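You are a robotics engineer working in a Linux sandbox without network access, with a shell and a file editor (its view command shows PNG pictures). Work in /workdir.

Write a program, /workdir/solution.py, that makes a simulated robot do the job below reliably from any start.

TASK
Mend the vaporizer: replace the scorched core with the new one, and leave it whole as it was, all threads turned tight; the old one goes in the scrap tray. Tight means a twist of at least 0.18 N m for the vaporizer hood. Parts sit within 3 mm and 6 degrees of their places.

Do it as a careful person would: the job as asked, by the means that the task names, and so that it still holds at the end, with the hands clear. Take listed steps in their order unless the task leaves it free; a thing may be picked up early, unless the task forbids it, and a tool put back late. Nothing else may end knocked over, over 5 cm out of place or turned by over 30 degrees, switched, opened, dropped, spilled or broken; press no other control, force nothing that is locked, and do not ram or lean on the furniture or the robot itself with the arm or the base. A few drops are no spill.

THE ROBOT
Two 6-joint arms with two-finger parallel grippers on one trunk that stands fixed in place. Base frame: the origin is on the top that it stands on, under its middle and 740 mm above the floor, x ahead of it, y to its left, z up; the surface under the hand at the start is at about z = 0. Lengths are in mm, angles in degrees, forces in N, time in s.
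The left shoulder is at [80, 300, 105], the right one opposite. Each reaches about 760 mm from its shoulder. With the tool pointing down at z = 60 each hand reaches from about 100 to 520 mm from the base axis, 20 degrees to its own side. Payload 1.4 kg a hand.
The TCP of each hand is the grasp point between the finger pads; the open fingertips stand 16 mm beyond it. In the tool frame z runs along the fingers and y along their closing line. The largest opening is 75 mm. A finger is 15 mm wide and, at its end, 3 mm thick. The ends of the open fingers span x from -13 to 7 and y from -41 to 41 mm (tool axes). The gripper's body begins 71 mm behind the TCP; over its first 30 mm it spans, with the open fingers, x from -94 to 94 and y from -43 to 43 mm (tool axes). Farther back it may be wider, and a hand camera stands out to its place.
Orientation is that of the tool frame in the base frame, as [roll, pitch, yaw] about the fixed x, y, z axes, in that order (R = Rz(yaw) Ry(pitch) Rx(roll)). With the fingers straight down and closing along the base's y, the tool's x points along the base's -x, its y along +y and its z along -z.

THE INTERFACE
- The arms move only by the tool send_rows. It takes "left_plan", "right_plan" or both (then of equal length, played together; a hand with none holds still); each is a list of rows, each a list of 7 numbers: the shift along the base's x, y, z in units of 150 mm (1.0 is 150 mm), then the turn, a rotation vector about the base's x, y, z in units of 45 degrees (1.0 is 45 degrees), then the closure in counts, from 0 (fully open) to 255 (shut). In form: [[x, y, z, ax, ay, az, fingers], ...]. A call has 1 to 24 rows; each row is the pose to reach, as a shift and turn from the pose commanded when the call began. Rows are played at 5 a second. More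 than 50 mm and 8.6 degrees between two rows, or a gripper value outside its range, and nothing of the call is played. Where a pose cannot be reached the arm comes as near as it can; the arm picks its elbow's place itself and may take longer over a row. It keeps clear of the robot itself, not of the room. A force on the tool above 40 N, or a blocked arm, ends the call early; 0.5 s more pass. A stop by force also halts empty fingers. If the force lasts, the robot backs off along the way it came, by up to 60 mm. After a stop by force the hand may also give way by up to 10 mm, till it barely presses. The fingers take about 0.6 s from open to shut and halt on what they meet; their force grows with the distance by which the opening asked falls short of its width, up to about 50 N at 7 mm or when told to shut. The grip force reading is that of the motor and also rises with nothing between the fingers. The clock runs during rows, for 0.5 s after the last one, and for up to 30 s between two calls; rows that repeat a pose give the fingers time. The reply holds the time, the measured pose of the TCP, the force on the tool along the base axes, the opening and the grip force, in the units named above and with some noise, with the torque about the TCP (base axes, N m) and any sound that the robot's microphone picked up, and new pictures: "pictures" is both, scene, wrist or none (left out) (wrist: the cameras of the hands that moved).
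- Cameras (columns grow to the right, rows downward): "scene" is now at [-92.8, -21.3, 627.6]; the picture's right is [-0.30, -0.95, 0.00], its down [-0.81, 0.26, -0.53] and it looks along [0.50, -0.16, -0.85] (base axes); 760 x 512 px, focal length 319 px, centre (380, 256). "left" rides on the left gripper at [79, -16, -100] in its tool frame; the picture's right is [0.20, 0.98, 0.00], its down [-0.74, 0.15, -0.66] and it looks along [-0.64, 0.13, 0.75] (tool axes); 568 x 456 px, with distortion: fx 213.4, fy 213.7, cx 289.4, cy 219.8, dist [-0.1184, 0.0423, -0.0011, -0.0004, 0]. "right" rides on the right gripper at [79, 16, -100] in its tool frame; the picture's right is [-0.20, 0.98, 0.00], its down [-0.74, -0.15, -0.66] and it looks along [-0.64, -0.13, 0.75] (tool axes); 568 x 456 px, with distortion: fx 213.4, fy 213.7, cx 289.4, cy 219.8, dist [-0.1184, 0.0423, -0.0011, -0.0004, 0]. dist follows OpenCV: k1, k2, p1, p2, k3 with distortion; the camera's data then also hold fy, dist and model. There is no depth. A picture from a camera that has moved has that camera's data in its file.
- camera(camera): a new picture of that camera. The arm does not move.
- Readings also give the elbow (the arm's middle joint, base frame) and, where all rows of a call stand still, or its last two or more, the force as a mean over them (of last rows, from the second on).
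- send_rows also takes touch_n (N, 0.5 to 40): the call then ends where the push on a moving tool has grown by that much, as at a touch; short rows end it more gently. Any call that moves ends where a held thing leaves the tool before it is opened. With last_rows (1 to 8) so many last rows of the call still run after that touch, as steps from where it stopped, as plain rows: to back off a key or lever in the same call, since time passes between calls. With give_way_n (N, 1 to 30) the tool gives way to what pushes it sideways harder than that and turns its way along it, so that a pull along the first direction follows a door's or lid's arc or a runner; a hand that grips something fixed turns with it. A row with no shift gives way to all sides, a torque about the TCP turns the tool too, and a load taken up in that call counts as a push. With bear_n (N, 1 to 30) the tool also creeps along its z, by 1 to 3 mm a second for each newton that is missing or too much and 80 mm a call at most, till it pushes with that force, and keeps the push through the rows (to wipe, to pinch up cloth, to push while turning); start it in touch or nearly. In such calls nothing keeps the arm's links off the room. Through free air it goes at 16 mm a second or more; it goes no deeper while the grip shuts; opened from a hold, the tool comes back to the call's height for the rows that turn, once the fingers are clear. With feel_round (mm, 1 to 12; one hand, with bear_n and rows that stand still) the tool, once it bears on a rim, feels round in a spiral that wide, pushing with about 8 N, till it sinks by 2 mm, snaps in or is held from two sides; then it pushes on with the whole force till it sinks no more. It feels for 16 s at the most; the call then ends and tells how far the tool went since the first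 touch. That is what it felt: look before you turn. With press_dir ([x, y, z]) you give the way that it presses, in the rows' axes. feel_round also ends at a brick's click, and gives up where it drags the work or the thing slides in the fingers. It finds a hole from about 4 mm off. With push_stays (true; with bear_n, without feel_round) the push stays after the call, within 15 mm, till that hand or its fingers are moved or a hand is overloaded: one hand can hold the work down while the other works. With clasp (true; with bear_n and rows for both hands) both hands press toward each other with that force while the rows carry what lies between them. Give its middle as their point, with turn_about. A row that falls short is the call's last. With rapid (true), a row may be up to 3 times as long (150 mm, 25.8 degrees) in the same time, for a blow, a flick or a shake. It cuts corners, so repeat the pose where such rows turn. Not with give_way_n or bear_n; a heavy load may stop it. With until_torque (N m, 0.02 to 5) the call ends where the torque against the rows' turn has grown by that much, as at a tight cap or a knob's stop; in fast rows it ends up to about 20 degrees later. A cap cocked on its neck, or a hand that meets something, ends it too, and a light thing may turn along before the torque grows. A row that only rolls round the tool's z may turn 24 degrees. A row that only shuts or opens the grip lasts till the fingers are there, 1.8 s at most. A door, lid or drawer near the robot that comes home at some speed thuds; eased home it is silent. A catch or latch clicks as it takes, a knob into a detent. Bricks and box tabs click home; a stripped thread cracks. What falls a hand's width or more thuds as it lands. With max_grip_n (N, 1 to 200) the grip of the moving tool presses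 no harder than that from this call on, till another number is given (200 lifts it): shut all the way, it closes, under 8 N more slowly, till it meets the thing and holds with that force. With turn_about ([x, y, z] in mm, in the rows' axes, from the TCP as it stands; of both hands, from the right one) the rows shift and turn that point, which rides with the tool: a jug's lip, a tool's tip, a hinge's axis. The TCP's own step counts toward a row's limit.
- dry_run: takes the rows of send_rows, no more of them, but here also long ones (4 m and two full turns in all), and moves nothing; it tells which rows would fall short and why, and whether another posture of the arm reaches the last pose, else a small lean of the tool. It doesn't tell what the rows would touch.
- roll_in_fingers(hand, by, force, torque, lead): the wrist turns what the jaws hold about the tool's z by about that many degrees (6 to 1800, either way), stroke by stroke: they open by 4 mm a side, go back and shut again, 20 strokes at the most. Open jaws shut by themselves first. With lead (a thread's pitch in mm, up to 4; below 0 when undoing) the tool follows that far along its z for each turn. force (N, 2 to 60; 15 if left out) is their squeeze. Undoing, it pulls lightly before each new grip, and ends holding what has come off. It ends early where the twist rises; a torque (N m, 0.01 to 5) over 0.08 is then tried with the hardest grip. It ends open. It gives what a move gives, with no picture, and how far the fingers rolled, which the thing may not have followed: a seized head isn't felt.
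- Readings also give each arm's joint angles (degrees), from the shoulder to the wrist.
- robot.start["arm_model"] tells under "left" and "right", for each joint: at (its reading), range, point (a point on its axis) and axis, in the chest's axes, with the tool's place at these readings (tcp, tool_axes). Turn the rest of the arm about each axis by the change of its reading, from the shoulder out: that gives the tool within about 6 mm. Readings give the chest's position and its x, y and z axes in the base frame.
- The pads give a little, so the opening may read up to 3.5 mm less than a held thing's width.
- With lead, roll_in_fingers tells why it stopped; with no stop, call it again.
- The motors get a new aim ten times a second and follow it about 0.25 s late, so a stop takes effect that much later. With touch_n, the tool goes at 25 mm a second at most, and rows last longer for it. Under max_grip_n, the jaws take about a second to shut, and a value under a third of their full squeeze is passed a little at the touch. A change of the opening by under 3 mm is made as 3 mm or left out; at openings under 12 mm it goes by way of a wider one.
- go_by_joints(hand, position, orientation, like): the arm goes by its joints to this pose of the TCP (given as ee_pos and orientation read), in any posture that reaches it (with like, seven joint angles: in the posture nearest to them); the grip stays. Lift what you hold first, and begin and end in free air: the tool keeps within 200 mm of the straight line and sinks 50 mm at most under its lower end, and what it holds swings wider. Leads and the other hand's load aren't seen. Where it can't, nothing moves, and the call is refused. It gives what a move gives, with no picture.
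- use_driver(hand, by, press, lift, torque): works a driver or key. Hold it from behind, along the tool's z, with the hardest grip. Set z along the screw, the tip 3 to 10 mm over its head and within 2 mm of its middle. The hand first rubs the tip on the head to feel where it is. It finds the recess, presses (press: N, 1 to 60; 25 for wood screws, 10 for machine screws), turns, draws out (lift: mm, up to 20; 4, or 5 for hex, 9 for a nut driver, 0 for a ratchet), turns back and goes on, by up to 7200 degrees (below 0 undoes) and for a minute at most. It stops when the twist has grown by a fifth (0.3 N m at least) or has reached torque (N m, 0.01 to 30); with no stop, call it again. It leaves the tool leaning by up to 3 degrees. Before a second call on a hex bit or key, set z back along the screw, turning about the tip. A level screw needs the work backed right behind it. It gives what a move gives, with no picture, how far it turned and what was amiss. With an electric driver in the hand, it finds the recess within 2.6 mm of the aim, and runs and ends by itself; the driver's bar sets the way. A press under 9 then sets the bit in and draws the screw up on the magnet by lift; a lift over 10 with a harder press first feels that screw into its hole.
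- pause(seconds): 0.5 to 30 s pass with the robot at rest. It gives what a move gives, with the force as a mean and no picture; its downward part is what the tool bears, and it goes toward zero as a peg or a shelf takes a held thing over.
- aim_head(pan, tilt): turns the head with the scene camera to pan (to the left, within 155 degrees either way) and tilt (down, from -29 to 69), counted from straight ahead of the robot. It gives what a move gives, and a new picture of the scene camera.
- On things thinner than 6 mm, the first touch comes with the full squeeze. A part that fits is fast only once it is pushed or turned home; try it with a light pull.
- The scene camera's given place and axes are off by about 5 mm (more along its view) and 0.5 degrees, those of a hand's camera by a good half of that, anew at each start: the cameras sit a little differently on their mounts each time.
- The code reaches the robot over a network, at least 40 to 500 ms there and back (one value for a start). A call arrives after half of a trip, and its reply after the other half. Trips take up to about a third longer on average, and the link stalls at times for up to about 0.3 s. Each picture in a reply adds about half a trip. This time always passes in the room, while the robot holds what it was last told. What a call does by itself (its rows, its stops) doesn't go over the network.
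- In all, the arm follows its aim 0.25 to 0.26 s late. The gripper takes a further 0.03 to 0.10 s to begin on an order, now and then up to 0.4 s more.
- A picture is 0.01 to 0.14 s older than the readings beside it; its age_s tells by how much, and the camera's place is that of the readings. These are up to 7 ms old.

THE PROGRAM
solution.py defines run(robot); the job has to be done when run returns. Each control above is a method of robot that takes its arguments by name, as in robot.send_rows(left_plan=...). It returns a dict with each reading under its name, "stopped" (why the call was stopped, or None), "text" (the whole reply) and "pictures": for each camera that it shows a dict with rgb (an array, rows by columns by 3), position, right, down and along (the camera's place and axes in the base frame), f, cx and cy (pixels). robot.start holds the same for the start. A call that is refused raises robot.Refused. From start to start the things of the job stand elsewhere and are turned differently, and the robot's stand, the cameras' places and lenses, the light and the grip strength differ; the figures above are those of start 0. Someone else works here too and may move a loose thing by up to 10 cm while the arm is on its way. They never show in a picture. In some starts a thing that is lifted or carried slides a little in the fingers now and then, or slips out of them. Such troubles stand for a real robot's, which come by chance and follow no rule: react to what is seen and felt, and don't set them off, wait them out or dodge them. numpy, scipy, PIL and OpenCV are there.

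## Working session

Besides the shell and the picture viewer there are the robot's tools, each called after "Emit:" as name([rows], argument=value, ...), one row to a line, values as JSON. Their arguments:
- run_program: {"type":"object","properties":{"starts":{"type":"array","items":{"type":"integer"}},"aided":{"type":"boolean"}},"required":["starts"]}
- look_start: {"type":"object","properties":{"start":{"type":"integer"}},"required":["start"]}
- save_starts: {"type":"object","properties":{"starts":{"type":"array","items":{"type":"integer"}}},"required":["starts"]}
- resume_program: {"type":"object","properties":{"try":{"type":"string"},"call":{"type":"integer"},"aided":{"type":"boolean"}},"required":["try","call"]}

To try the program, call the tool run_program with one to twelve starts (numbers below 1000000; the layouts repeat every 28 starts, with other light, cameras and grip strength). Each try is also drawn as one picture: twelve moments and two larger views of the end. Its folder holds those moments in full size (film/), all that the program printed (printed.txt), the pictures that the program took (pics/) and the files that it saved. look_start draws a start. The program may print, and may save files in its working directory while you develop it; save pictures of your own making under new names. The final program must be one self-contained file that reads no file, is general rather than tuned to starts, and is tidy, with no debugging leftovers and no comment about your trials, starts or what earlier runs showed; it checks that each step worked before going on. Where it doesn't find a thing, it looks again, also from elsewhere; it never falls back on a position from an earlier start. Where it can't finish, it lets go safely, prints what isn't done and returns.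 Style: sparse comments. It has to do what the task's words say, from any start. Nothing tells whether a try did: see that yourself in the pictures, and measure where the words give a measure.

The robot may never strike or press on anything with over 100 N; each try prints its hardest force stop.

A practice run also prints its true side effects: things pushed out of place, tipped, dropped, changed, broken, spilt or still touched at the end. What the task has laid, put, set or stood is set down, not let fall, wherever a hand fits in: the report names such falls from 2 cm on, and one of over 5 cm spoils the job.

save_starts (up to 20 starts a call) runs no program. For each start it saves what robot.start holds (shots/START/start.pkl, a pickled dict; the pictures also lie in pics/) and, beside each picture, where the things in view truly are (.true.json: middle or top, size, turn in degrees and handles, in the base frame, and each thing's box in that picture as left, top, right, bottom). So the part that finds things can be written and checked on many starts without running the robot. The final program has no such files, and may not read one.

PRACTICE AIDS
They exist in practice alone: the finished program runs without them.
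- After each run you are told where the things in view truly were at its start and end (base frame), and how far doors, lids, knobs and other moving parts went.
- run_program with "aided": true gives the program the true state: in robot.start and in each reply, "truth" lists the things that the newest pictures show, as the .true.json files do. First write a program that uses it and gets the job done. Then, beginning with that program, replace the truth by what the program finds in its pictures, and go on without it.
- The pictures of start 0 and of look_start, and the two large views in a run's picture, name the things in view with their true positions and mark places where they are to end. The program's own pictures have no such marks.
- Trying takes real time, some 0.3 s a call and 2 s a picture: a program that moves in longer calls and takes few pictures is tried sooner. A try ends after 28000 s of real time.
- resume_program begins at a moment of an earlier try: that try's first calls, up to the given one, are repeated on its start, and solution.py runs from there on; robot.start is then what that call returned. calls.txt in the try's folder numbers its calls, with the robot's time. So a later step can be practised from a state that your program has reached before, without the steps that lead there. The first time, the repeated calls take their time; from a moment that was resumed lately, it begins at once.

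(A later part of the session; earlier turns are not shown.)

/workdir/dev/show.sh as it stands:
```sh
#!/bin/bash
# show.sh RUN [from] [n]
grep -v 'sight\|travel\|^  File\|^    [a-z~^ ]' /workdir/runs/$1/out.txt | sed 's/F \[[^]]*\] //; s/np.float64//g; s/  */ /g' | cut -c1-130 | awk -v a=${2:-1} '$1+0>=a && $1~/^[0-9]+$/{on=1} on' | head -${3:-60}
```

Emit:
run_program(starts=[136,137,138,139,140,141,142,143,146,150,158,161], aided=true)

```text
start 136: the program ran to its end; ended at 703 s after 227 calls; force stops 0; side effects: none; picture: runs/030_start136/film.png
truly, at the start (base frame, mm): desk vaporizer middle [271.0, -125.0, 38.0], turned -76.0 degrees; new core middle [258.0, -423.0, 20.0], turned 40.0 degrees; mouthpiece middle [271.0, -125.0, 173.0], turned -76.0 degrees; vaporizer hood middle [271.0, -125.0, 110.0], turned -76.0 degrees; scrap tray inside top [465.0, -516.0, 4.0], turned -121.0 degrees; scrap tray middle [465.0, -516.0, 11.0], turned -121.0 degrees; leaflet middle [516.0, 16.0, 133.0], turned -103.0 degrees; tissue box middle [670.0, -430.0, 63.0], turned -71.0 degrees
truly, at the end (base frame, mm): desk vaporizer middle [271.0, -125.0, 38.0], turned -76.0 degrees; mouthpiece middle [271.0, -125.0, 173.0], turned -47.0 degrees; vaporizer hood middle [271.0, -125.0, 110.0], turned -43.0 degrees; scorched core middle [467.0, -516.0, 24.0], turned -148.0 degrees; scrap tray inside top [465.0, -516.0, 4.0], turned -121.0 degrees; leaflet middle [516.0, 16.0, 133.0], turned -103.0 degrees; scrap tray middle [465.0, -516.0, 11.0], turned -121.0 degrees
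cpu 73 something came along with part | DONE |

start 137: the program ran to its end; ended at 551 s after 192 calls; force stops 0; side effects: none; picture: runs/030_start137/film.png
truly, at the start (base frame, mm): desk vaporizer middle [266.0, -137.0, 38.0], turned -121.0 degrees; new core middle [302.0, -268.0, 20.0], turned 178.0 degrees; mouthpiece middle [266.0, -137.0, 173.0], turned -121.0 degrees; vaporizer hood middle [266.0, -137.0, 110.0], turned -121.0 degrees; scrap tray inside top [365.0, -420.0, 4.0], turned -59.0 degrees; leaflet middle [542.0, 219.0, 133.0], turned -83.0 degrees; scrap tray middle [365.0, -420.0, 11.0], turned -59.0 degrees; tissue box middle [670.0, -330.0, 63.0], turned -71.0 degrees; vape box middle [670.0, -540.0, 11.0], turned -56.0 degrees
truly, at the end (base frame, mm): desk vaporizer middle [265.0, -138.0, 38.0], turned -122.0 degrees; mouthpiece middle [265.0, -138.0, 173.0], turned -91.0 degrees; vaporizer hood middle [265.0, -138.0, 110.0], turned -90.0 degrees; scorched core middle [364.0, -423.0, 24.0], turned 178.0 degrees; scrap tray inside top [365.0, -420.0, 4.0], turned -59.0 degrees; leaflet middle [542.0, 219.0, 133.0], turned -83.0 degrees; scrap tray middle [365.0, -420.0, 11.0], turned -59.0 degrees
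cpu 58 DONE |

start 138: the program ran to its end; ended at 548 s after 193 calls; force stops 0; side effects: none; picture: runs/030_start138/film.png
truly, at the start (base frame, mm): desk vaporizer middle [231.0, -139.0, 38.0], turned -53.0 degrees; new core middle [314.0, -283.0, 20.0], turned 141.0 degrees; mouthpiece middle [231.0, -139.0, 173.0], turned -53.0 degrees; vaporizer hood middle [231.0, -139.0, 110.0], turned -53.0 degrees; scrap tray inside top [232.0, -421.0, 4.0], turned -40.0 degrees; scrap tray middle [232.0, -421.0, 11.0], turned -40.0 degrees; tissue box middle [620.0, -480.0, 63.0], turned -71.0 degrees; leaflet middle [539.0, -26.0, 133.0], turned -94.0 degrees
truly, at the end (base frame, mm): desk vaporizer middle [231.0, -139.0, 38.0], turned -53.0 degrees; mouthpiece middle [232.0, -138.0, 173.0], turned -18.0 degrees; vaporizer hood middle [231.0, -139.0, 110.0], turned -19.0 degrees; scorched core middle [233.0, -420.0, 24.0], turned -135.0 degrees; scrap tray inside top [232.0, -421.0, 4.0], turned -40.0 degrees; scrap tray middle [232.0, -421.0, 11.0], turned -40.0 degrees; leaflet middle [539.0, -26.0, 133.0], turned -94.0 degrees; tissue box middle [620.0, -480.0, 63.0], turned -71.0 degrees
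cpu 51 DONE |

start 139: the program ran to its end; ended at 620 s after 201 calls; force stops 0; side effects: none; picture: runs/030_start139/film.png
truly, at the start (base frame, mm): desk vaporizer middle [316.0, 325.0, 38.0], turned -75.0 degrees; new core middle [349.0, 149.0, 20.0], turned 169.0 degrees; mouthpiece middle [316.0, 325.0, 173.0], turned -75.0 degrees; vaporizer hood middle [316.0, 325.0, 110.0], turned -75.0 degrees; scrap tray inside top [385.0, -134.0, 4.0], turned -66.0 degrees; scrap tray middle [385.0, -134.0, 11.0], turned -66.0 degrees; leaflet middle [553.0, 492.0, 133.0], turned -89.0 degrees; vape box middle [670.0, -240.0, 11.0], turned -56.0 degrees; tissue box middle [670.0, -30.0, 63.0], turned -71.0 degrees; flower tin middle [670.0, -590.0, 23.0], turned -125.0 degrees
truly, at the end (base frame, mm): desk vaporizer middle [316.0, 325.0, 38.0], turned -75.0 degrees; mouthpiece middle [316.0, 324.0, 173.0], turned -50.0 degrees; vaporizer hood middle [316.0, 325.0, 110.0], turned -50.0 degrees; scorched core middle [391.0, -137.0, 24.0], turned -134.0 degrees; scrap tray inside top [385.0, -134.0, 4.0], turned -66.0 degrees; leaflet middle [553.0, 492.0, 133.0], turned -89.0 degrees; scrap tray middle [385.0, -134.0, 11.0], turned -66.0 degrees; aroma pod middle [385.0, -785.0, 24.0], turned -90.0 degrees
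cpu 60 fingers missed scorched core | fingers missed scorched core | DONE |

start 140: the program ran to its end; ended at 605 s after 185 calls; force stops 0; side effects: none; picture: runs/030_start140/film.png
truly, at the start (base frame, mm): desk vaporizer middle [279.0, -105.0, 38.0], turned -161.0 degrees; new core middle [371.0, -286.0, 20.0], turned 101.0 degrees; mouthpiece middle [279.0, -105.0, 173.0], turned -161.0 degrees; vaporizer hood middle [279.0, -105.0, 110.0], turned -161.0 degrees; scrap tray inside top [445.0, -443.0, 4.0], turned -128.0 degrees; scrap tray middle [445.0, -443.0, 11.0], turned -128.0 degrees; tissue box middle [620.0, -380.0, 63.0], turned -71.0 degrees; leaflet middle [541.0, 87.0, 133.0], turned -86.0 degrees; vape box middle [620.0, -590.0, 11.0], turned -56.0 degrees
truly, at the end (base frame, mm): desk vaporizer middle [279.0, -105.0, 38.0], turned -161.0 degrees; mouthpiece middle [279.0, -105.0, 173.0], turned -136.0 degrees; vaporizer hood middle [279.0, -105.0, 110.0], turned -137.0 degrees; scorched core middle [444.0, -443.0, 24.0], turned 136.0 degrees; scrap tray inside top [445.0, -443.0, 4.0], turned -128.0 degrees; leaflet middle [541.0, 87.0, 133.0], turned -86.0 degrees; scrap tray middle [445.0, -443.0, 11.0], turned -128.0 degrees; tissue box middle [620.0, -380.0, 63.0], turned -71.0 degrees
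cpu 52 DONE |

start 141: the program ran to its end; ended at 615 s after 203 calls; force stops 0; side effects: none; picture: runs/030_start141/film.png
truly, at the start (base frame, mm): desk vaporizer middle [286.0, -140.0, 38.0], turned -153.0 degrees; new core middle [401.0, -274.0, 20.0], turned -57.0 degrees; mouthpiece middle [286.0, -140.0, 173.0], turned -153.0 degrees; vaporizer hood middle [286.0, -140.0, 110.0], turned -153.0 degrees; scrap tray inside top [417.0, -390.0, 4.0], turned 7.0 degrees; scrap tray middle [417.0, -390.0, 11.0], turned 7.0 degrees; leaflet middle [562.0, 132.0, 133.0], turned -70.0 degrees; tissue box middle [670.0, -430.0, 63.0], turned -71.0 degrees
truly, at the end (base frame, mm): desk vaporizer middle [286.0, -140.0, 38.0], turned -153.0 degrees; mouthpiece middle [286.0, -140.0, 173.0], turned -132.0 degrees; vaporizer hood middle [286.0, -140.0, 110.0], turned -133.0 degrees; scorched core middle [417.0, -389.0, 24.0], turned 159.0 degrees; scrap tray inside top [417.0, -390.0, 4.0], turned 7.0 degrees; leaflet middle [562.0, 132.0, 133.0], turned -70.0 degrees; scrap tray middle [417.0, -390.0, 11.0], turned 7.0 degrees
cpu 58 DONE |

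start 142: the program ran to its end; ended at 522 s after 207 calls; force stops 0; side effects: none; picture: runs/030_start142/film.png
truly, at the start (base frame, mm): desk vaporizer middle [403.0, 181.0, 38.0], turned -105.0 degrees; new core middle [259.0, 128.0, 20.0], turned -161.0 degrees; mouthpiece middle [403.0, 181.0, 173.0], turned -105.0 degrees; vaporizer hood middle [403.0, 181.0, 110.0], turned -105.0 degrees; scrap tray inside top [348.0, -134.0, 4.0], turned -134.0 degrees; scrap tray middle [348.0, -134.0, 11.0], turned -134.0 degrees; leaflet middle [614.0, 415.0, 133.0], turned -86.0 degrees; vape box middle [670.0, -340.0, 11.0], turned -56.0 degrees; tissue box middle [670.0, -130.0, 63.0], turned -71.0 degrees
truly, at the end (base frame, mm): desk vaporizer middle [403.0, 181.0, 38.0], turned -105.0 degrees; new core middle [259.0, 128.0, 20.0], turned -161.0 degrees; seal ring middle [400.0, 184.0, 103.0], turned -102.0 degrees; herb chamber middle [265.0, 244.0, 17.0], turned -95.0 degrees; screen cap middle [264.0, 244.0, 36.0], turned -89.0 degrees; mouthpiece middle [357.0, 362.0, 111.0], turned -9.0 degrees; vaporizer hood middle [357.0, 362.0, 48.0], turned -9.0 degrees; scorched core middle [404.0, 181.0, 85.0], turned -104.0 degrees; scrap tray inside top [348.0, -134.0, 4.0], turned -134.0 degrees; scrap tray middle [348.0, -134.0, 11.0], turned -134.0 degrees; vape box middle [670.0, -340.0, 11.0], turned -56.0 degrees; tissue box middle [670.0, -130.0, 63.0], turned -71.0 degrees; leaflet middle [614.0, 415.0, 133.0], turned -86.0 degrees
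cpu 120 left arm cannot reach [426. 140. 122.] | left arm cannot reach [426. 140. 121.] | left arm cannot reach [426. 140. 122.] | left arm cannot reach [427. 140. 122.] | left arm cannot reach [427. 140. 121.] | left arm cannot reach [427. 140. 122.] | left arm cannot reach [427. 140. 119.] | left arm cannot reach [427. 140. 121.] | Stopped: seal ring could not be moved |

start 143: the program ran to its end; ended at 528 s after 187 calls; force stops 0; side effects: none; picture: runs/030_start143/film.png
truly, at the start (base frame, mm): desk vaporizer middle [290.0, -146.0, 38.0], turned -114.0 degrees; new core middle [224.0, -322.0, 20.0], turned 88.0 degrees; mouthpiece middle [290.0, -146.0, 173.0], turned -114.0 degrees; vaporizer hood middle [290.0, -146.0, 110.0], turned -114.0 degrees; scrap tray inside top [344.0, -415.0, 4.0], turned -166.0 degrees; scrap tray middle [344.0, -415.0, 11.0], turned -166.0 degrees; leaflet middle [529.0, 103.0, 133.0], turned -85.0 degrees; tissue box middle [670.0, -430.0, 63.0], turned -71.0 degrees
truly, at the end (base frame, mm): desk vaporizer middle [290.0, -145.0, 38.0], turned -114.0 degrees; mouthpiece middle [290.0, -145.0, 173.0], turned -85.0 degrees; vaporizer hood middle [290.0, -145.0, 110.0], turned -85.0 degrees; scorched core middle [344.0, -415.0, 24.0], turned -170.0 degrees; scrap tray inside top [344.0, -415.0, 4.0], turned -166.0 degrees; leaflet middle [529.0, 103.0, 133.0], turned -85.0 degrees; scrap tray middle [344.0, -415.0, 11.0], turned -166.0 degrees
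cpu 51 DONE |

start 146: the program ran to its end; ended at 528 s after 188 calls; force stops 0; side effects: none; picture: runs/030_start146/film.png
truly, at the start (base frame, mm): desk vaporizer middle [243.0, -171.0, 38.0], turned -132.0 degrees; mouthpiece middle [243.0, -171.0, 173.0], turned -132.0 degrees; vaporizer hood middle [243.0, -171.0, 110.0], turned -132.0 degrees; scrap tray inside top [464.0, -513.0, 4.0], turned -116.0 degrees; leaflet middle [495.0, 186.0, 133.0], turned -75.0 degrees; scrap tray middle [464.0, -513.0, 11.0], turned -116.0 degrees; tissue box middle [670.0, -430.0, 63.0], turned -71.0 degrees
truly, at the end (base frame, mm): desk vaporizer middle [243.0, -172.0, 38.0], turned -131.0 degrees; mouthpiece middle [243.0, -173.0, 173.0], turned -99.0 degrees; vaporizer hood middle [243.0, -172.0, 110.0], turned -99.0 degrees; scorched core middle [463.0, -516.0, 24.0], turned 168.0 degrees; scrap tray inside top [464.0, -513.0, 4.0], turned -116.0 degrees; leaflet middle [495.0, 186.0, 133.0], turned -75.0 degrees; scrap tray middle [464.0, -513.0, 11.0], turned -116.0 degrees
cpu 50 DONE |

start 150: the program ran to its end; ended at 529 s after 190 calls; force stops 0; side effects: none; picture: runs/030_start150/film.png
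truly, at the start (base frame, mm): desk vaporizer middle [217.0, 198.0, 38.0], turned -86.0 degrees; new core middle [404.0, -52.0, 20.0], turned 82.0 degrees; mouthpiece middle [217.0, 198.0, 173.0], turned -86.0 degrees; vaporizer hood middle [217.0, 198.0, 110.0], turned -86.0 degrees; scrap tray inside top [439.0, -228.0, 4.0], turned -87.0 degrees; scrap tray middle [439.0, -228.0, 11.0], turned -87.0 degrees; leaflet middle [599.0, 279.0, 133.0], turned -87.0 degrees; vape box middle [670.0, -340.0, 11.0], turned -56.0 degrees; tissue box middle [670.0, -130.0, 63.0], turned -71.0 degrees
truly, at the end (base frame, mm): desk vaporizer middle [216.0, 199.0, 38.0], turned -86.0 degrees; mouthpiece middle [217.0, 198.0, 173.0], turned -54.0 degrees; vaporizer hood middle [216.0, 199.0, 110.0], turned -68.0 degrees; scorched core middle [437.0, -222.0, 24.0], turned -69.0 degrees; scrap tray inside top [439.0, -228.0, 4.0], turned -87.0 degrees; scrap tray middle [439.0, -228.0, 11.0], turned -87.0 degrees; leaflet middle [599.0, 279.0, 133.0], turned -87.0 degrees
cpu 55 DONE |

start 158: the program ran to its end; ended at 696 s after 210 calls; force stops 0; side effects: none; picture: runs/030_start158/film.png
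truly, at the start (base frame, mm): desk vaporizer middle [358.0, 262.0, 38.0], turned -60.0 degrees; new core middle [408.0, 120.0, 20.0], turned 125.0 degrees; mouthpiece middle [358.0, 262.0, 173.0], turned -60.0 degrees; vaporizer hood middle [358.0, 262.0, 110.0], turned -60.0 degrees; scrap tray inside top [441.0, -81.0, 4.0], turned -106.0 degrees; scrap tray middle [441.0, -81.0, 11.0], turned -106.0 degrees; vape box middle [670.0, -240.0, 11.0], turned -56.0 degrees; leaflet middle [587.0, 554.0, 133.0], turned -94.0 degrees; tissue box middle [670.0, -30.0, 63.0], turned -71.0 degrees; flower tin middle [670.0, -590.0, 23.0], turned -125.0 degrees
truly, at the end (base frame, mm): desk vaporizer middle [357.0, 263.0, 38.0], turned -60.0 degrees; mouthpiece middle [357.0, 263.0, 173.0], turned -21.0 degrees; vaporizer hood middle [357.0, 263.0, 110.0], turned -20.0 degrees; scorched core middle [441.0, -81.0, 24.0], turned -98.0 degrees; scrap tray inside top [441.0, -81.0, 4.0], turned -106.0 degrees; scrap tray middle [441.0, -81.0, 11.0], turned -106.0 degrees; vape box middle [670.0, -240.0, 11.0], turned -56.0 degrees; tissue box middle [670.0, -30.0, 63.0], turned -71.0 degrees; leaflet middle [587.0, 554.0, 133.0], turned -94.0 degrees; flower tin middle [670.0, -590.0, 23.0], turned -125.0 degrees
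cpu 70 held thing left tool | DONE |

start 161: the program ran to its end; ended at 736 s after 253 calls; force stops 0; side effects: none; picture: runs/030_start161/film.png
truly, at the start (base frame, mm): desk vaporizer middle [247.0, 272.0, 38.0], turned -133.0 degrees; new core middle [177.0, 131.0, 20.0], turned -143.0 degrees; screen cap middle [248.0, 272.0, 133.0], turned -133.0 degrees; mouthpiece middle [432.0, 242.0, 11.0], turned -113.0 degrees; vaporizer hood middle [247.0, 272.0, 110.0], turned -132.0 degrees; scrap tray inside top [339.0, -127.0, 4.0], turned -56.0 degrees; scrap tray middle [339.0, -127.0, 11.0], turned -56.0 degrees; vape box middle [620.0, -240.0, 11.0], turned -56.0 degrees; leaflet middle [515.0, 480.0, 133.0], turned -106.0 degrees; tissue box middle [620.0, -30.0, 63.0], turned -71.0 degrees; flower tin middle [620.0, -590.0, 23.0], turned -125.0 degrees
truly, at the end (base frame, mm): desk vaporizer middle [246.0, 272.0, 38.0], turned -133.0 degrees; mouthpiece middle [246.0, 272.0, 173.0], turned 81.0 degrees; vaporizer hood middle [246.0, 272.0, 110.0], turned -107.0 degrees; scorched core middle [348.0, -124.0, 24.0], turned -177.0 degrees; scrap tray inside top [339.0, -127.0, 4.0], turned -56.0 degrees; leaflet middle [555.0, 483.0, 133.0], turned -96.0 degrees; aroma pod middle [335.0, -785.0, 24.0], turned -90.0 degrees; scrap tray middle [339.0, -127.0, 11.0], turned -56.0 degrees
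cpu 67 MOVED leaflet [516.0, 486.0, 133.0] [555.0, 472.0, 133.0] -106.0 -96.0 | MOVED leaflet [555.0, 472.0, 133.0] [557.0, 477.0, 133.0] -96.0 -95.0 | MOVED leaflet [557.0, 477.0, 133.0] [555.0, 483.0, 133.0] -95.0 -96.0 | fingers missed mouthpiece | fingers missed mouthpiece | DONE |
```

```bash
cd /workdir; grep -n "MISHAP" runs/030_start142/out.txt | head -5; dev/show.sh 030_start142 78 75 | grep -v resid
```

```text
118:MISHAP stopped in row 5 (left hand): the held thing left the tool; the commanded pose is now the measured one
162:MISHAP the left arm cannot reach [426. 140. 132.]
183:MISHAP the left arm cannot reach [426. 140. 125.]
205:MISHAP something came along with the part
219:MISHAP the left arm cannot reach [445. 211. 124.]
78 ring>aside [401.6 185.3 105. ] lag [-0.1 -0.8 -2.5 -0.2] Mz 0.0 w 36.6 6.7
79 ring>aside [401.2 185.5 132.9] lag [0. 0. 0. 0.] Mz 0.03 w 35.3 0.6 stopped in row 3 (left hand): the held thing left the tool;
MISHAP the left arm cannot reach [426. 140. 132.]
80 ring>aside [401.2 185.5 132.9] lag [0. 0. 0. 0.] Mz 0.03 w 35.3 1.0
81 ring>aside [401.2 185.5 132.9] lag [0. 0. 0. 0.] Mz -0.01 w 51.1 0.1
82 ring>aside [400.5 185.6 160.7] lag [-1.7 0.2 -2.4 -0.1] Mz 0.02 w 51.1 0.0
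 fit seal ring 11.06 any 1 [404.5 184.1 99.4] tilt 7.9 moved [ 1.7 -0.9 -21.9] ERR [ 2.5 2.1 -0.6] ttilt 12
83 ring>aside [402.2 184.9 135.1] lag [ 1.2 0.3 -2.4 -0.1] Mz 0.0 w 51.1 0.1
 fit seal ring 17.61 any 1 [404.4 184.2 100.2] tilt 11.7 moved [-0.1 0. 0.8] ERR [2.4 2.2 0.2] ttilt 12
 plan seal ring 9.9 (1, 2, (-19.0), (-24.0), (0.0), array([427.18, 139.41, 65.2 ]))
84 ring>aside [401.8 185.2 137.9] lag [-1.5 0.3 6.6 -0.1] Mz 0.0 w 51.1 0.1
85 ring>aside [402.9 184.3 106.9] lag [-0.3 -1. 1.2 -0.3] Mz 0.0 w 51.1 0.0
86 ring>aside [403.7 184.5 105.6] lag [ 0.2 -1.4 0.6 0.1] Mz -0.01 w 51.1 0.0
87 ring>aside [403.3 184.6 105.4] lag [-0.2 -1.4 0.4 -0. ] Mz -0.01 w 36.9 15.5
88 ring>aside [403.3 184.6 105.4] lag [-0.2 -1.4 0.4 -0. ] Mz -0.02 w 42.8 0.2
89 ring>aside [403.3 184.6 105.4] lag [-0.2 -1.4 0.4 -0. ] Mz 0.0 w 36.9 10.8
90 ring>aside [402.2 184.9 124.5] lag [0. 0. 0. 0.] Mz -0.03 w 35.0 0.5 stopped in row 2 (left hand): the held thing left the tool
MISHAP the left arm cannot reach [426. 140. 125.]
91 ring>aside [402.1 185. 124.5] lag [-0.1 0.1 0. 0. ] Mz -0.01 w 35.0 0.4
92 ring>aside [402.1 184.9 124.5] lag [-0.1 -0.1 0. 0. ] Mz 0.0 w 50.8 0.1
93 ring>aside [401.9 185.2 148.1] lag [-1.3 0.3 -6.5 -0. ] Mz -0.01 w 50.8 0.0
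 fit seal ring 9.64 any 1 [403.8 184.7 102.7] tilt 34.0 moved [ 0.7 0.1 -16.7] ERR [ 2.8 2.7 -0.3] ttilt 19
 fit seal ring 14.73 any 1 [404.2 184.7 102.5] tilt 34.1 moved [ 0.1 0. -0.2] ERR [ 3.2 2.7 -0.5] ttilt 19
 plan seal ring 9.4 (1, np.int64(0), (3.0), (7.0), (0.0), array([447.19, 210.67, 65.2 ]))
94 ring>aside [401.8 185.6 146.9] lag [ 1.4 0.7 -1.4 -0. ] Mz -0.02 w 50.8 0.1
95 ring>aside [401.8 185.6 146.9] lag [ 0.5 0.6 -0.4 -0.2] Mz -0.06 w 50.8 0.0
 fit seal ring 0.53 [402.5 184.6 101.5] tilt 34.1 moved [-1. -0.5 -1. ] ERR [ 1.5 2.6 -1.5] ttilt 19
96 ring>aside [399. 184. 106.3] lag [ 0.7 0. 4.8 -0.2] Mz 0.01 w 50.8 0.1
97 ring>aside [398.6 185.2 104.4] lag [-0.3 -1.1 3.6 -0.3] Mz -0.03 w 50.8 0.0
98 ring>aside [398.6 184.9 104.4] lag [-0.3 -1.6 3.6 -0.2] Mz 0.0 w 36.0 11.3
99 ring>aside [395.7 185.1 119.5] lag [-4.4 -0.5 -7.2 -0.2] Mz -0.03 w 36.0 11.3
100 ring>aside [400.8 184.1 109.1] lag [ 2.3 -2.4 8.3 -0.1] Mz -0.01 w 36.0 11.1
101 ring>aside [400.8 183.9 108.7] lag [ 0.1 0.2 -0.4 -0.1] Mz 0.06 w 36.0 11.2
102 ring>aside [400.7 183.9 108.8] lag [ 0. 0. -0.3 -0.1] Mz 0.01 w 51.1 0.1
MISHAP something came along with the part
103 ring>aside [400.7 183.9 108.7] lag [-0.1 -0.2 -0.1 -0. ] Mz -0.01 w 51.1 0.0
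104 ring>aside [399.4 184.2 138.6] lag [-2.2 0.3 -4.7 -0.2] Mz -0.02 w 51.1 0.1
 fit seal ring 16.31 any 1 [402.3 184.7 102.7] tilt 18.1 moved [-2.4 0.4 -3.5] ERR [1.3 2.7 0.7] ttilt 19
 plan seal ring 10.2 (1, np.int64(0), (-9.0), (7.0), (0.0), array([446.14, 210.86, 65.2 ]))
105 ring>aside [399.1 184.8 140.8] lag [-0.6 0.1 6.2 0.1] Mz 0.05 w 51.1 0.0
106 ring>aside [400. 185.6 107.7] lag [ 0.3 0.2 4.2 -0.3] Mz 0.0 w 51.1 0.1
107 ring>aside [400.1 185.5 107.3] lag [ 0.4 0. 3.8 -0.1] Mz 0.01 w 36.3 15.0
108 ring>aside [400.1 185.5 107.3] lag [ 0.4 0. 3.8 -0.1] Mz -0.01 w 43.4 0.1
109 ring>aside [400. 185.4 106.9] lag [ 0.3 -0.2 3.4 -0.1] Mz 0.02 w 36.6 6.7
110 ring>aside [399.8 185.5 124.7] lag [-1.3 0.2 -2.3 -0.3] Mz 0.01 w 35.3 0.2
MISHAP the left arm cannot reach [445. 211. 124.]
111 ring>aside [399.7 185.4 124.7] lag [-0.1 -0.1 0. -0. ] Mz 0.03 w 35.3 0.9
112 ring>aside [399.7 185.5 124.6] lag [ 0. 0.2 -0.1 -0. ] Mz 0.04 w 50.5 0.0
113 ring>aside [398.9 185.8 154.5] lag [-1.9 0.4 -0.5 -0.1] Mz -0.04 w 50.5 0.1
 fit seal ring 10.15 any 1 [402.6 184.6 103.2] tilt 24.6 moved [ 0.6 -0.4 -17.4] ERR [1.6 2.6 0.2] ttilt 23
 fit seal ring 15.23 any 1 [402.7 184.7 103.2] tilt 24.3 moved [ 0. 0. -0.] ERR [1.7 2.7 0.2] ttilt 23
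 plan seal ring 9.7 (1, np.int64(0), (-22.0), (-24.0), (0.0), array([426.82, 139.51, 65.2 ]))
114 ring>aside [398.6 185.4 154. ] lag [-1. -0.3 -0.8 0.2] Mz -0.01 w 50.5 0.0
115 ring>aside [399.7 186.4 108.6] lag [-0.1 -0.1 5.1 0.1] Mz 0.01 w 50.5 0.1
116 ring>aside [398.7 186. 105.9] lag [-0.6 1.4 3. -0. ] Mz -0.01 w 50.5 0.0
117 ring>aside [400.4 185.3 107.6] lag [ 0.1 -0.1 4. 0.3] Mz -0.03 w 50.5 0.0
118 ring>aside [400.5 185.4 107.2] lag [0.2 0.1 3.6 0.3] Mz 0.0 w 36.3 14.2
119 ring>aside [400.4 185.3 107. ] lag [0.1 0. 3.4 0.1] Mz 0.01 w 43.4 0.1
120 ring>aside [400.4 185.4 107. ] lag [0.2 0.2 3.4 0.2] Mz -0.01 w 36.6 6.3
121 ring>aside [400.4 185.4 121.7] lag [-1. 0.4 -6.1 0.1] Mz 0.02 w 35.3 0.8
MISHAP the left arm cannot reach [426. 140. 123.]
122 ring>aside [400.1 185.5 121.4] lag [-0.3 0.1 -0.3 -0. ] Mz -0.01 w 35.3 0.5
123 ring>aside [400. 185.5 121.4] lag [-0.3 0.2 -0.3 -0. ] Mz -0.01 w 51.5 0.0
124 ring>aside [399.6 185.6 151.5] lag [-1.5 0.3 -0.4 -0.1] Mz 0.0 w 51.5 0.1
 fit seal ring 11.56 any 1 [402.2 185. 103.4] tilt 25.0 moved [ 0. 0.4 -14.1] ERR [2.2 3. 0.4] ttilt 25
 fit seal ring 16.59 any 1 [402. 185. 103.6] tilt 22.9 moved [-0.2 0. 0.1] ERR [2. 3. 0.6] ttilt 25
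 plan seal ring 10.3 (1, np.int64(0), (-14.0), (-13.0), (0.0), array([446.4 , 210.98, 65.2 ]))
125 ring>aside [398.2 185.5 107.9] lag [-0.6 0.1 3.9 -0.5] Mz -0.04 w 51.5 0.0
126 ring>aside [398.2 185.6 108. ] lag [-0.5 0.2 4. -0.2] Mz -0.01 w 36.3 15.6
127 ring>aside [398.2 185.6 108. ] lag [-0.5 0.2 4. -0.2] Mz -0.03 w 43.4 0.0
```

```bash
cd /workdir; dev/show.sh 030_start142 55 45 | grep -v resid; for s in 136 139 158 161; do echo == $s; grep -n "MISHAP\|MOVED" runs/030_start$s/out.txt; done
```

```text
55 chamber>aside [399.6 186.3 138.8] lag [-1.7 1.7 -1.5 0. ] Mz 0.01 w 36.3 25.5
 fit herb chamber 0.92 [402.3 185.5 131.7] tilt 0.4 moved [-0.9 0.4 1.1] ERR [1.3 2.5 0.7] ttilt 0
56 chamber>aside [353.7 209.2 178.1] lag [0. 0. 0. 0.] Mz 0.06 w 6.8 0.1 stopped in row 5 (left hand): the held thing left the too
MISHAP stopped in row 5 (left hand): the held thing left the tool; the commanded pose is now the measured one
57 chamber>aside [353.9 209.7 178.1] lag [0.2 0.5 0. 0.1] Mz -0.01 w 0.0 4.0
58 chamber>aside [353.6 210. 178.1] lag [0. 0.8 0. 0.1] Mz 0.01 w 57.4 0.0
59 chamber>aside [354.2 210.2 209.5] lag [-0. 1.1 0.9 0.1] Mz 0.0 w 57.4 0.0
 fit herb chamber 7.85 any 2 [405. 183.9 114.8] tilt 0.6 moved [ 48.8 -25.3 -56.4] ERR [2. 2.9 0.8] ttilt 0
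60 chamber>aside [401.8 186.4 175. ] lag [-3.5 2. 2. 0.3] Mz -0.04 w 57.4 0.1
 fit herb chamber 14.84 any 2 [404.8 183.8 114.6] tilt 0.8 moved [-0. -0.1 -0.2] ERR [1.8 2.8 0.6] ttilt 0
 plan herb chamber 3.0 (17, 15, (-19.0), (-15.0), (0.0), array([268., 246., 0.]))
61 chamber>aside [402.9 184.6 118.3] lag [ 1.9 1. -4.7 0.1] Mz 0.02 w 57.4 0.1
62 chamber>aside [401.3 185.3 121.1] lag [ 0.7 1. -4.1 -0.4] Mz -0.03 w 57.4 0.0
63 chamber>aside [401.6 185.2 121.2] lag [ 1. 0.8 -4. -0.1] Mz -0.04 w 36.0 25.9
64 chamber>aside [401.2 185.7 135.3] lag [-1. 2.3 -3.6 -0. ] Mz 0.02 w 36.0 25.3
 fit herb chamber 0.93 [404.5 184.9 128.9] tilt 0.3 moved [-0. 0.1 0.3] ERR [2.5 2.9 0.9] ttilt 1
65 chamber>aside [266.7 248.4 51.8] lag [ 2. 0.9 -0.9 -0.4] Mz 0.01 w 36.0 25.5
 fit herb chamber 0.75 [269.5 247.8 46.1] tilt 0.5 moved [-0.4 0. 0.6] ERR [1.5 2.8 1.1] ttilt 1
66 chamber>aside [263.7 248. 29.9] lag [-0.5 0.5 0.9 -0.4] Mz -0.07 w 36.0 25.5
67 chamber>aside [262.5 246.7 24. ] lag [-1.1 0.7 6.9 -0.2] Mz -0.02 w 36.0 25.2
68 chamber>aside [262.5 246.7 24.3] lag [ 0. 0. 0.3 -0.1] Mz 0.02 w 36.0 25.4
69 chamber>aside [262.6 246.7 24.3] lag [ 0.1 0.1 0.3 -0.1] Mz -0.01 w 57.0 0.0
70 chamber>aside [262.9 246.7 72.5] lag [-1.2 0.6 -5.2 -0.1] Mz 0.0 w 57.0 0.1
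 fit herb chamber 13.5 any 2 [266.4 246.3 18.5] tilt 0.0 moved [1.3 0.1 0.3] ERR [1.4 2.3 1.5] ttilt 0
71 ring>aside [262.9 246.7 72.5] lag [-1.2 0.6 -5.2 -0.1] Mz -0.03 w 52.1 0.1
72 ring>aside [401.6 184.2 144.9] lag [ 0.2 0.8 -2.8 0. ] Mz 0.02 w 52.1 0.0
 fit seal ring 16.13 any 1 [403.2 185. 93.4] tilt 2.0 moved [-2. 1.4 1.4] ERR [1.2 2. 1.4] ttilt 0
 plan seal ring 9.3 (8.3, 2, (-19.0), (-24.0), (0.0), array([427.29, 139.23, 58.2 ]))
73 ring>aside [401.7 185.4 145.5] lag [-1.2 -0.3 0.6 -0.3] Mz -0.02 w 52.1 0.0
74 ring>aside [402.4 184.9 103.2] lag [ 0.5 -0.9 -3. 0.1] Mz 0.01 w 52.1 0.0
75 ring>aside [401.6 185.1 105.1] lag [-0.1 -1. -2.4 0.1] Mz 0.03 w 52.1 0.0
76 ring>aside [401.6 185.3 105. ] lag [-0.1 -0.8 -2.5 -0.2] Mz 0.01 w 36.3 11.6
77 ring>aside [401.7 185.3 105. ] lag [-0. -0.8 -2.5 -0.2] Mz 0.02 w 43.1 0.1
78 ring>aside [401.6 185.3 105. ] lag [-0.1 -0.8 -2.5 -0.2] Mz 0.0 w 36.6 6.7
79 ring>aside [401.2 185.5 132.9] lag [0. 0. 0. 0.] Mz 0.03 w 35.3 0.6 stopped in row 3 (left hand): the held thing left the tool;
MISHAP the left arm cannot reach [426. 140. 132.]
80 ring>aside [401.2 185.5 132.9] lag [0. 0. 0. 0.] Mz 0.03 w 35.3 1.0
81 ring>aside [401.2 185.5 132.9] lag [0. 0. 0. 0.] Mz -0.01 w 51.1 0.1
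82 ring>aside [400.5 185.6 160.7] lag [-1.7 0.2 -2.4 -0.1] Mz 0.02 w 51.1 0.0
 fit seal ring 11.06 any 1 [404.5 184.1 99.4] tilt 7.9 moved [ 1.7 -0.9 -21.9] ERR [ 2.5 2.1 -0.6] ttilt 12
83 ring>aside [402.2 184.9 135.1] lag [ 1.2 0.3 -2.4 -0.1] Mz 0.0 w 51.1 0.1
== 136
294:MISHAP something came along with the part
== 139
158:MISHAP the fingers missed the scorched core
168:MISHAP the fingers missed the scorched core
== 158
263:MISHAP stopped in row 4 (left hand): the held thing left the tool; the commanded pose is now the measured one
== 161
375:MOVED leaflet [516.0, 486.0, 133.0] [555.0, 472.0, 133.0] -106.0 -96.0
387:MOVED leaflet [555.0, 472.0, 133.0] [557.0, 477.0, 133.0] -96.0 -95.0
391:MOVED leaflet [557.0, 477.0, 133.0] [555.0, 483.0, 133.0] -95.0 -96.0
413:MISHAP the fingers missed the mouthpiece
440:MISHAP the fingers missed the mouthpiece
```

```bash
cd /workdir; f(){ sed -n "$2,$3p" runs/030_start$1/out.txt | grep -v 'resid\|sight' | sed 's/F \[[^]]*\] //; s/np.float64//g; s/  */ /g' | cut -c1-140; }; echo == 139; f 139 146 185; echo == 136; f 136 272 325
```

```text
== 139
 travel 3.3 clear 14.5 rows 12
73 core>tray [310. 321.3 135.8] lag [ 1.7 -0.3 1. -0.3] Mz 0.0 w 44.2 0.0
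 fit scorched core 14.53 any 1 [311.2 322.5 84.4] tilt 0.7 moved [-0.8 0.2 -0.1] ERR [-4.8 -2.5 -0.6] ttilt 0
 plan scorched core 4.9 (34, 28, (5.0), (-53.0), (0.0), array([ 388.43, -139.77, 4. ]))
 travel 2.4 clear 15.0 rows 10
74 core>tray [306.1 323.6 135.2] lag [ 0.2 0.3 0.2 -0.2] Mz 0.01 w 44.2 0.0
75 core>tray [304.3 320.1 104.8] lag [-1.6 -1.4 1.3 -0.5] Mz -0.03 w 44.2 0.1
76 core>tray [306.4 321.7 104.1] lag [-0.2 -2.8 1.8 -0.5] Mz -0.01 w 44.2 0.1
77 core>tray [305.9 321.5 102.1] lag [-0.8 -2.4 -0.2 -0.4] Mz -0.01 w 35.3 21.3
MISHAP the fingers missed the scorched core
78 core>tray [305.7 321.2 102.3] lag [-0.1 -1.1 0.2 -0.3] Mz -0.03 w 35.3 21.3
79 core>tray [305.7 321. 102.3] lag [-0.1 -1.3 0.2 -0.2] Mz 0.0 w 44.2 0.0
80 core>tray [304.7 320.5 131.2] lag [-2.1 -0.4 -2.1 0. ] Mz 0.0 w 44.2 0.1
 fit scorched core 12.7 any 1 [310.6 322.1 84.6] tilt 0.4 moved [-0.2 -0.1 0.3] ERR [-5.4 -2.9 -0.4] ttilt 0
 plan scorched core 4.9 (34, 28, (5.0), (-53.0), (0.0), array([ 388.43, -139.77, 4. ]))
81 core>tray [303.7 320.8 103.9] lag [-1.5 -2.3 1.6 -0.7] Mz -0.02 w 44.2 0.0
82 core>tray [305.1 320.8 104.8] lag [-1.2 -1. 1.7 -0.4] Mz 0.01 w 44.2 0.0
83 core>tray [305.6 320.9 104. ] lag [-0.8 -0.6 0.9 -0.3] Mz 0.02 w 35.3 21.2
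MISHAP the fingers missed the scorched core
84 core>tray [305.2 321. 104. ] lag [-0.3 -0.5 0. -0.3] Mz 0.06 w 35.3 21.1
85 core>tray [305.3 321. 104. ] lag [-0.2 -0.7 0. -0.3] Mz -0.03 w 44.2 0.1
86 core>tray [303.9 320.3 131.7] lag [-2.4 -0.9 -3.3 -0.3] Mz 0.03 w 44.2 0.1
 fit scorched core 12.01 any 1 [310.4 321.8 85.1] tilt 1.3 moved [-0.2 -0.8 0.5] ERR [-5.6 -2.2 0.1] ttilt 0
 plan scorched core 4.8 (34, 28, (5.0), (-53.0), (0.0), array([ 388.43, -139.77, 4. ]))
87 core>tray [304. 320.6 104.6] lag [-1. -2.2 1.8 -0.8] Mz 0.0 w 44.2 0.0
88 core>tray [304.4 321.1 105.2] lag [-0.6 -1.5 2.4 -0.5] Mz -0.01 w 23.0 21.8
89 core>tray [302.5 320.8 122.5] lag [-3.1 -0.8 -5.2 -0.2] Mz 0.0 w 23.0 21.6
 fit scorched core 0.82 [309.4 321.7 101.8] tilt 1.1 moved [ 1.2 0.1 -0.5] ERR [-5.6 -2.3 -0.2] ttilt 1
 travel 11.2 clear 11.6 rows 27
90 core>tray [ 382.1 -138.2 139.8] lag [-1.7 0. 5.4 -0.3] Mz -0.03 w 23.0 21.7
91 core>tray [ 380.8 -136.7 73.1] lag [-0. -0.8 3.3 -0.3] Mz 0.02 w 23.0 21.8
 fit scorched core 0.62 [ 385.2 -142.9 52.5] tilt 0.5 moved [ 0.1 -0.1 -0.1] ERR [-6.8 -3.9 1.5] ttilt 0
 fit scrap tray 13.85 any 1 [ 380.1 -138.7 11. ] tilt 0.0 moved [-8.4 1.1 0. ] ERR [-4.9 -4.7 0. ] ttilt 0
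== 136
 fit seal ring 0.93 [ 258.4 -131.3 116.3] tilt 0.3 moved [ 0.5 0.4 -0.7] ERR [-12.6 -4.3 -0.7] ttilt 2
133 ring>seat [ 265.2 -144.2 124.5] lag [ 1.1 -0.9 -1.3 0.2] Mz 0.02 w 7.0 39.7
134 ring>seat [ 263.5 -143.3 125.4] lag [ 0.2 -1. -1.5 0.2] Mz -0.02 w 7.0 39.3
135 ring>seat [ 264.4 -143.5 127.4] lag [-0.2 -0.5 1.8 -0.1] Mz -0.01 w 7.0 39.7
136 ring>seat [ 265.8 -143.6 121.5] lag [0.7 1. 6.7 0.3] Mz 0.03 w 7.0 38.8
 fit seal ring 0.93 [ 258.9 -130.4 106.3] tilt 0.3 moved [-0. 0.1 -0.3] ERR [-12.1 -4.4 -0.7] ttilt 1
137 ring>seat [ 265.7 -143.4 121.8] lag [-0.1 0. 0.4 0.1] Mz -0.01 w 7.0 39.3
138 ring>seat [ 265.9 -144.3 121.7] lag [ 0.2 -1. 0.3 0.1] Mz -0.03 w 21.1 0.0
139 ring>seat [ 266.4 -144.8 137.7] lag [-1. -0.2 -1.9 0.4] Mz 0.01 w 21.1 0.1
 fit seal ring 13.14 any 1 [ 257.8 -130.8 93.6] tilt 5.2 moved [-0.6 -0.4 1.6] ERR [-13.2 -5.8 1.6] ttilt 0
 plan seal ring 8.2 (1, 2, (41.0), (44.0), (0.0), array([281.87, -86.71, 65.2 ]))
140 ring>seat [ 266.7 -144.6 138.7] lag [-0.5 -0.3 -0.7 0.1] Mz 0.06 w 51.2 0.0
 travel 1.9 clear 17.3 rows 7
141 ring>seat [ 256.4 -132.3 138.2] lag [-0.2 -0.8 3.4 0.1] Mz 0.0 w 51.2 0.1
142 ring>seat [ 256.6 -132.6 98.1] lag [ 0.1 -0.5 3.1 -0.3] Mz 0.01 w 51.2 0.0
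143 ring>seat [ 256.6 -132.5 98.1] lag [ 0.1 -0.5 3.1 -0.1] Mz -0.05 w 36.2 11.1
144 ring>seat [ 256.8 -132.9 123.2] lag [-1.1 -0.2 -4.3 0.1] Mz 0.0 w 36.2 10.8
145 ring>seat [ 256.9 -132.7 98.2] lag [0.4 0.5 3. 0.2] Mz 0.01 w 36.2 11.3
146 ring>seat [ 257.2 -133.2 98.1] lag [0.6 0.2 2.9 0.1] Mz 0.02 w 51.2 0.1
MISHAP something came along with the part
147 ring>seat [ 257.4 -133.5 98.3] lag [ 0.7 -0.9 0.2 -0.2] Mz -0.04 w 51.2 0.1
148 ring>seat [ 258.2 -133.7 126.6] lag [-0.2 -0.2 -4.5 0.3] Mz 0.02 w 51.2 0.1
 travel 2.3 clear 15.7 rows 10
149 ring>seat [ 255.4 -134.1 146.9] lag [-0.4 -0.4 -1.2 0.2] Mz 0.02 w 51.2 0.1
 fit seal ring 15.51 any 1 [ 259.6 -130.8 91.8] tilt 0.4 moved [ 1.1 0.6 -1.9] ERR [-12.4 -4.8 -0.2] ttilt 0
 travel 2.5 clear 14.9 rows 13
150 chamber>seat [198.7 15.9 77.7] lag [ 1.7 -1.2 -1.8 -0.1] Mz 0.0 w 51.2 0.0
 fit herb chamber 14.03 any 2 [197.2 18.4 19.9] tilt 0.0 moved [-0.3 -2.3 -2.6] ERR [-9.8 -3.6 2.9] ttilt 0
 plan herb chamber 3.7 (17, 15, (67.0), (40.0), (0.0), array([ 258.7, -130.3, 97. ]))
151 chamber>seat [198.1 15.2 76.1] lag [ 1. -1.7 -3.3 -0.1] Mz -0.02 w 57.0 0.0
152 chamber>seat [196.5 15.4 29.8] lag [ 2.2 0.6 6.2 -0.2] Mz -0.03 w 57.0 0.1
153 chamber>seat [196.1 14.6 26.7] lag [ 1.8 -0.2 2.9 0. ] Mz -0.01 w 36.5 26.5
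154 chamber>seat [196.8 13.7 48.3] lag [-0.4 -2.6 -8.9 0.2] Mz 0.0 w 36.5 26.6
 fit herb chamber 0.9 [198.4 17.2 42. ] tilt 0.6 moved [ 0.1 -0. 0.6] ERR [-10.6 -3.8 4. ] ttilt 1
 travel 10.9 clear 6.5 rows 16
155 chamber>seat [ 257. -135.1 133.4] lag [ 0.9 -0.7 -3. 0.2] Mz -0.01 w 36.5 25.8
 fit herb chamber 0.87 [ 259.7 -132.8 126.8] tilt 0.6 moved [-0.1 -0. 0.2] ERR [-12.3 -5.8 0.8] ttilt 2
156 chamber>seat [ 255.6 -133.8 127.1] lag [ 0.8 -0.9 -2.1 0.1] Mz -0.01 w 36.5 26.7
157 chamber>seat [ 256.1 -134.1 120.7] lag [ 0.4 -0. 4.7 -0. ] Mz 0.01 w 36.5 26.5
 fit herb chamber 0.91 [ 259.2 -131.8 114.6] tilt 0.3 moved [ 0.1 0.1 -0. ] ERR [-12.8 -5.8 0.6] ttilt 1
158 chamber>seat [ 256.3 -133.9 120.8] lag [ 0.4 -0.2 0.1 -0.1] Mz 0.01 w 36.5 26.3
159 chamber>seat [ 256.3 -134. 120.8] lag [ 0.4 -0.3 0.1 -0.1] Mz -0.01 w 57.3 0.0
160 chamber>seat [ 257.6 -133.9 170.4] lag [ 0.1 -0.1 -0.5 0.4] Mz 0.04 w 57.3 0.0
 fit herb chamber 13.04 any 2 [ 259.5 -131.8 113.8] tilt 1.2 moved [ 0.6 -1.4 -0.2] ERR [-12.5 -5.8 -0.2] ttilt 0
```

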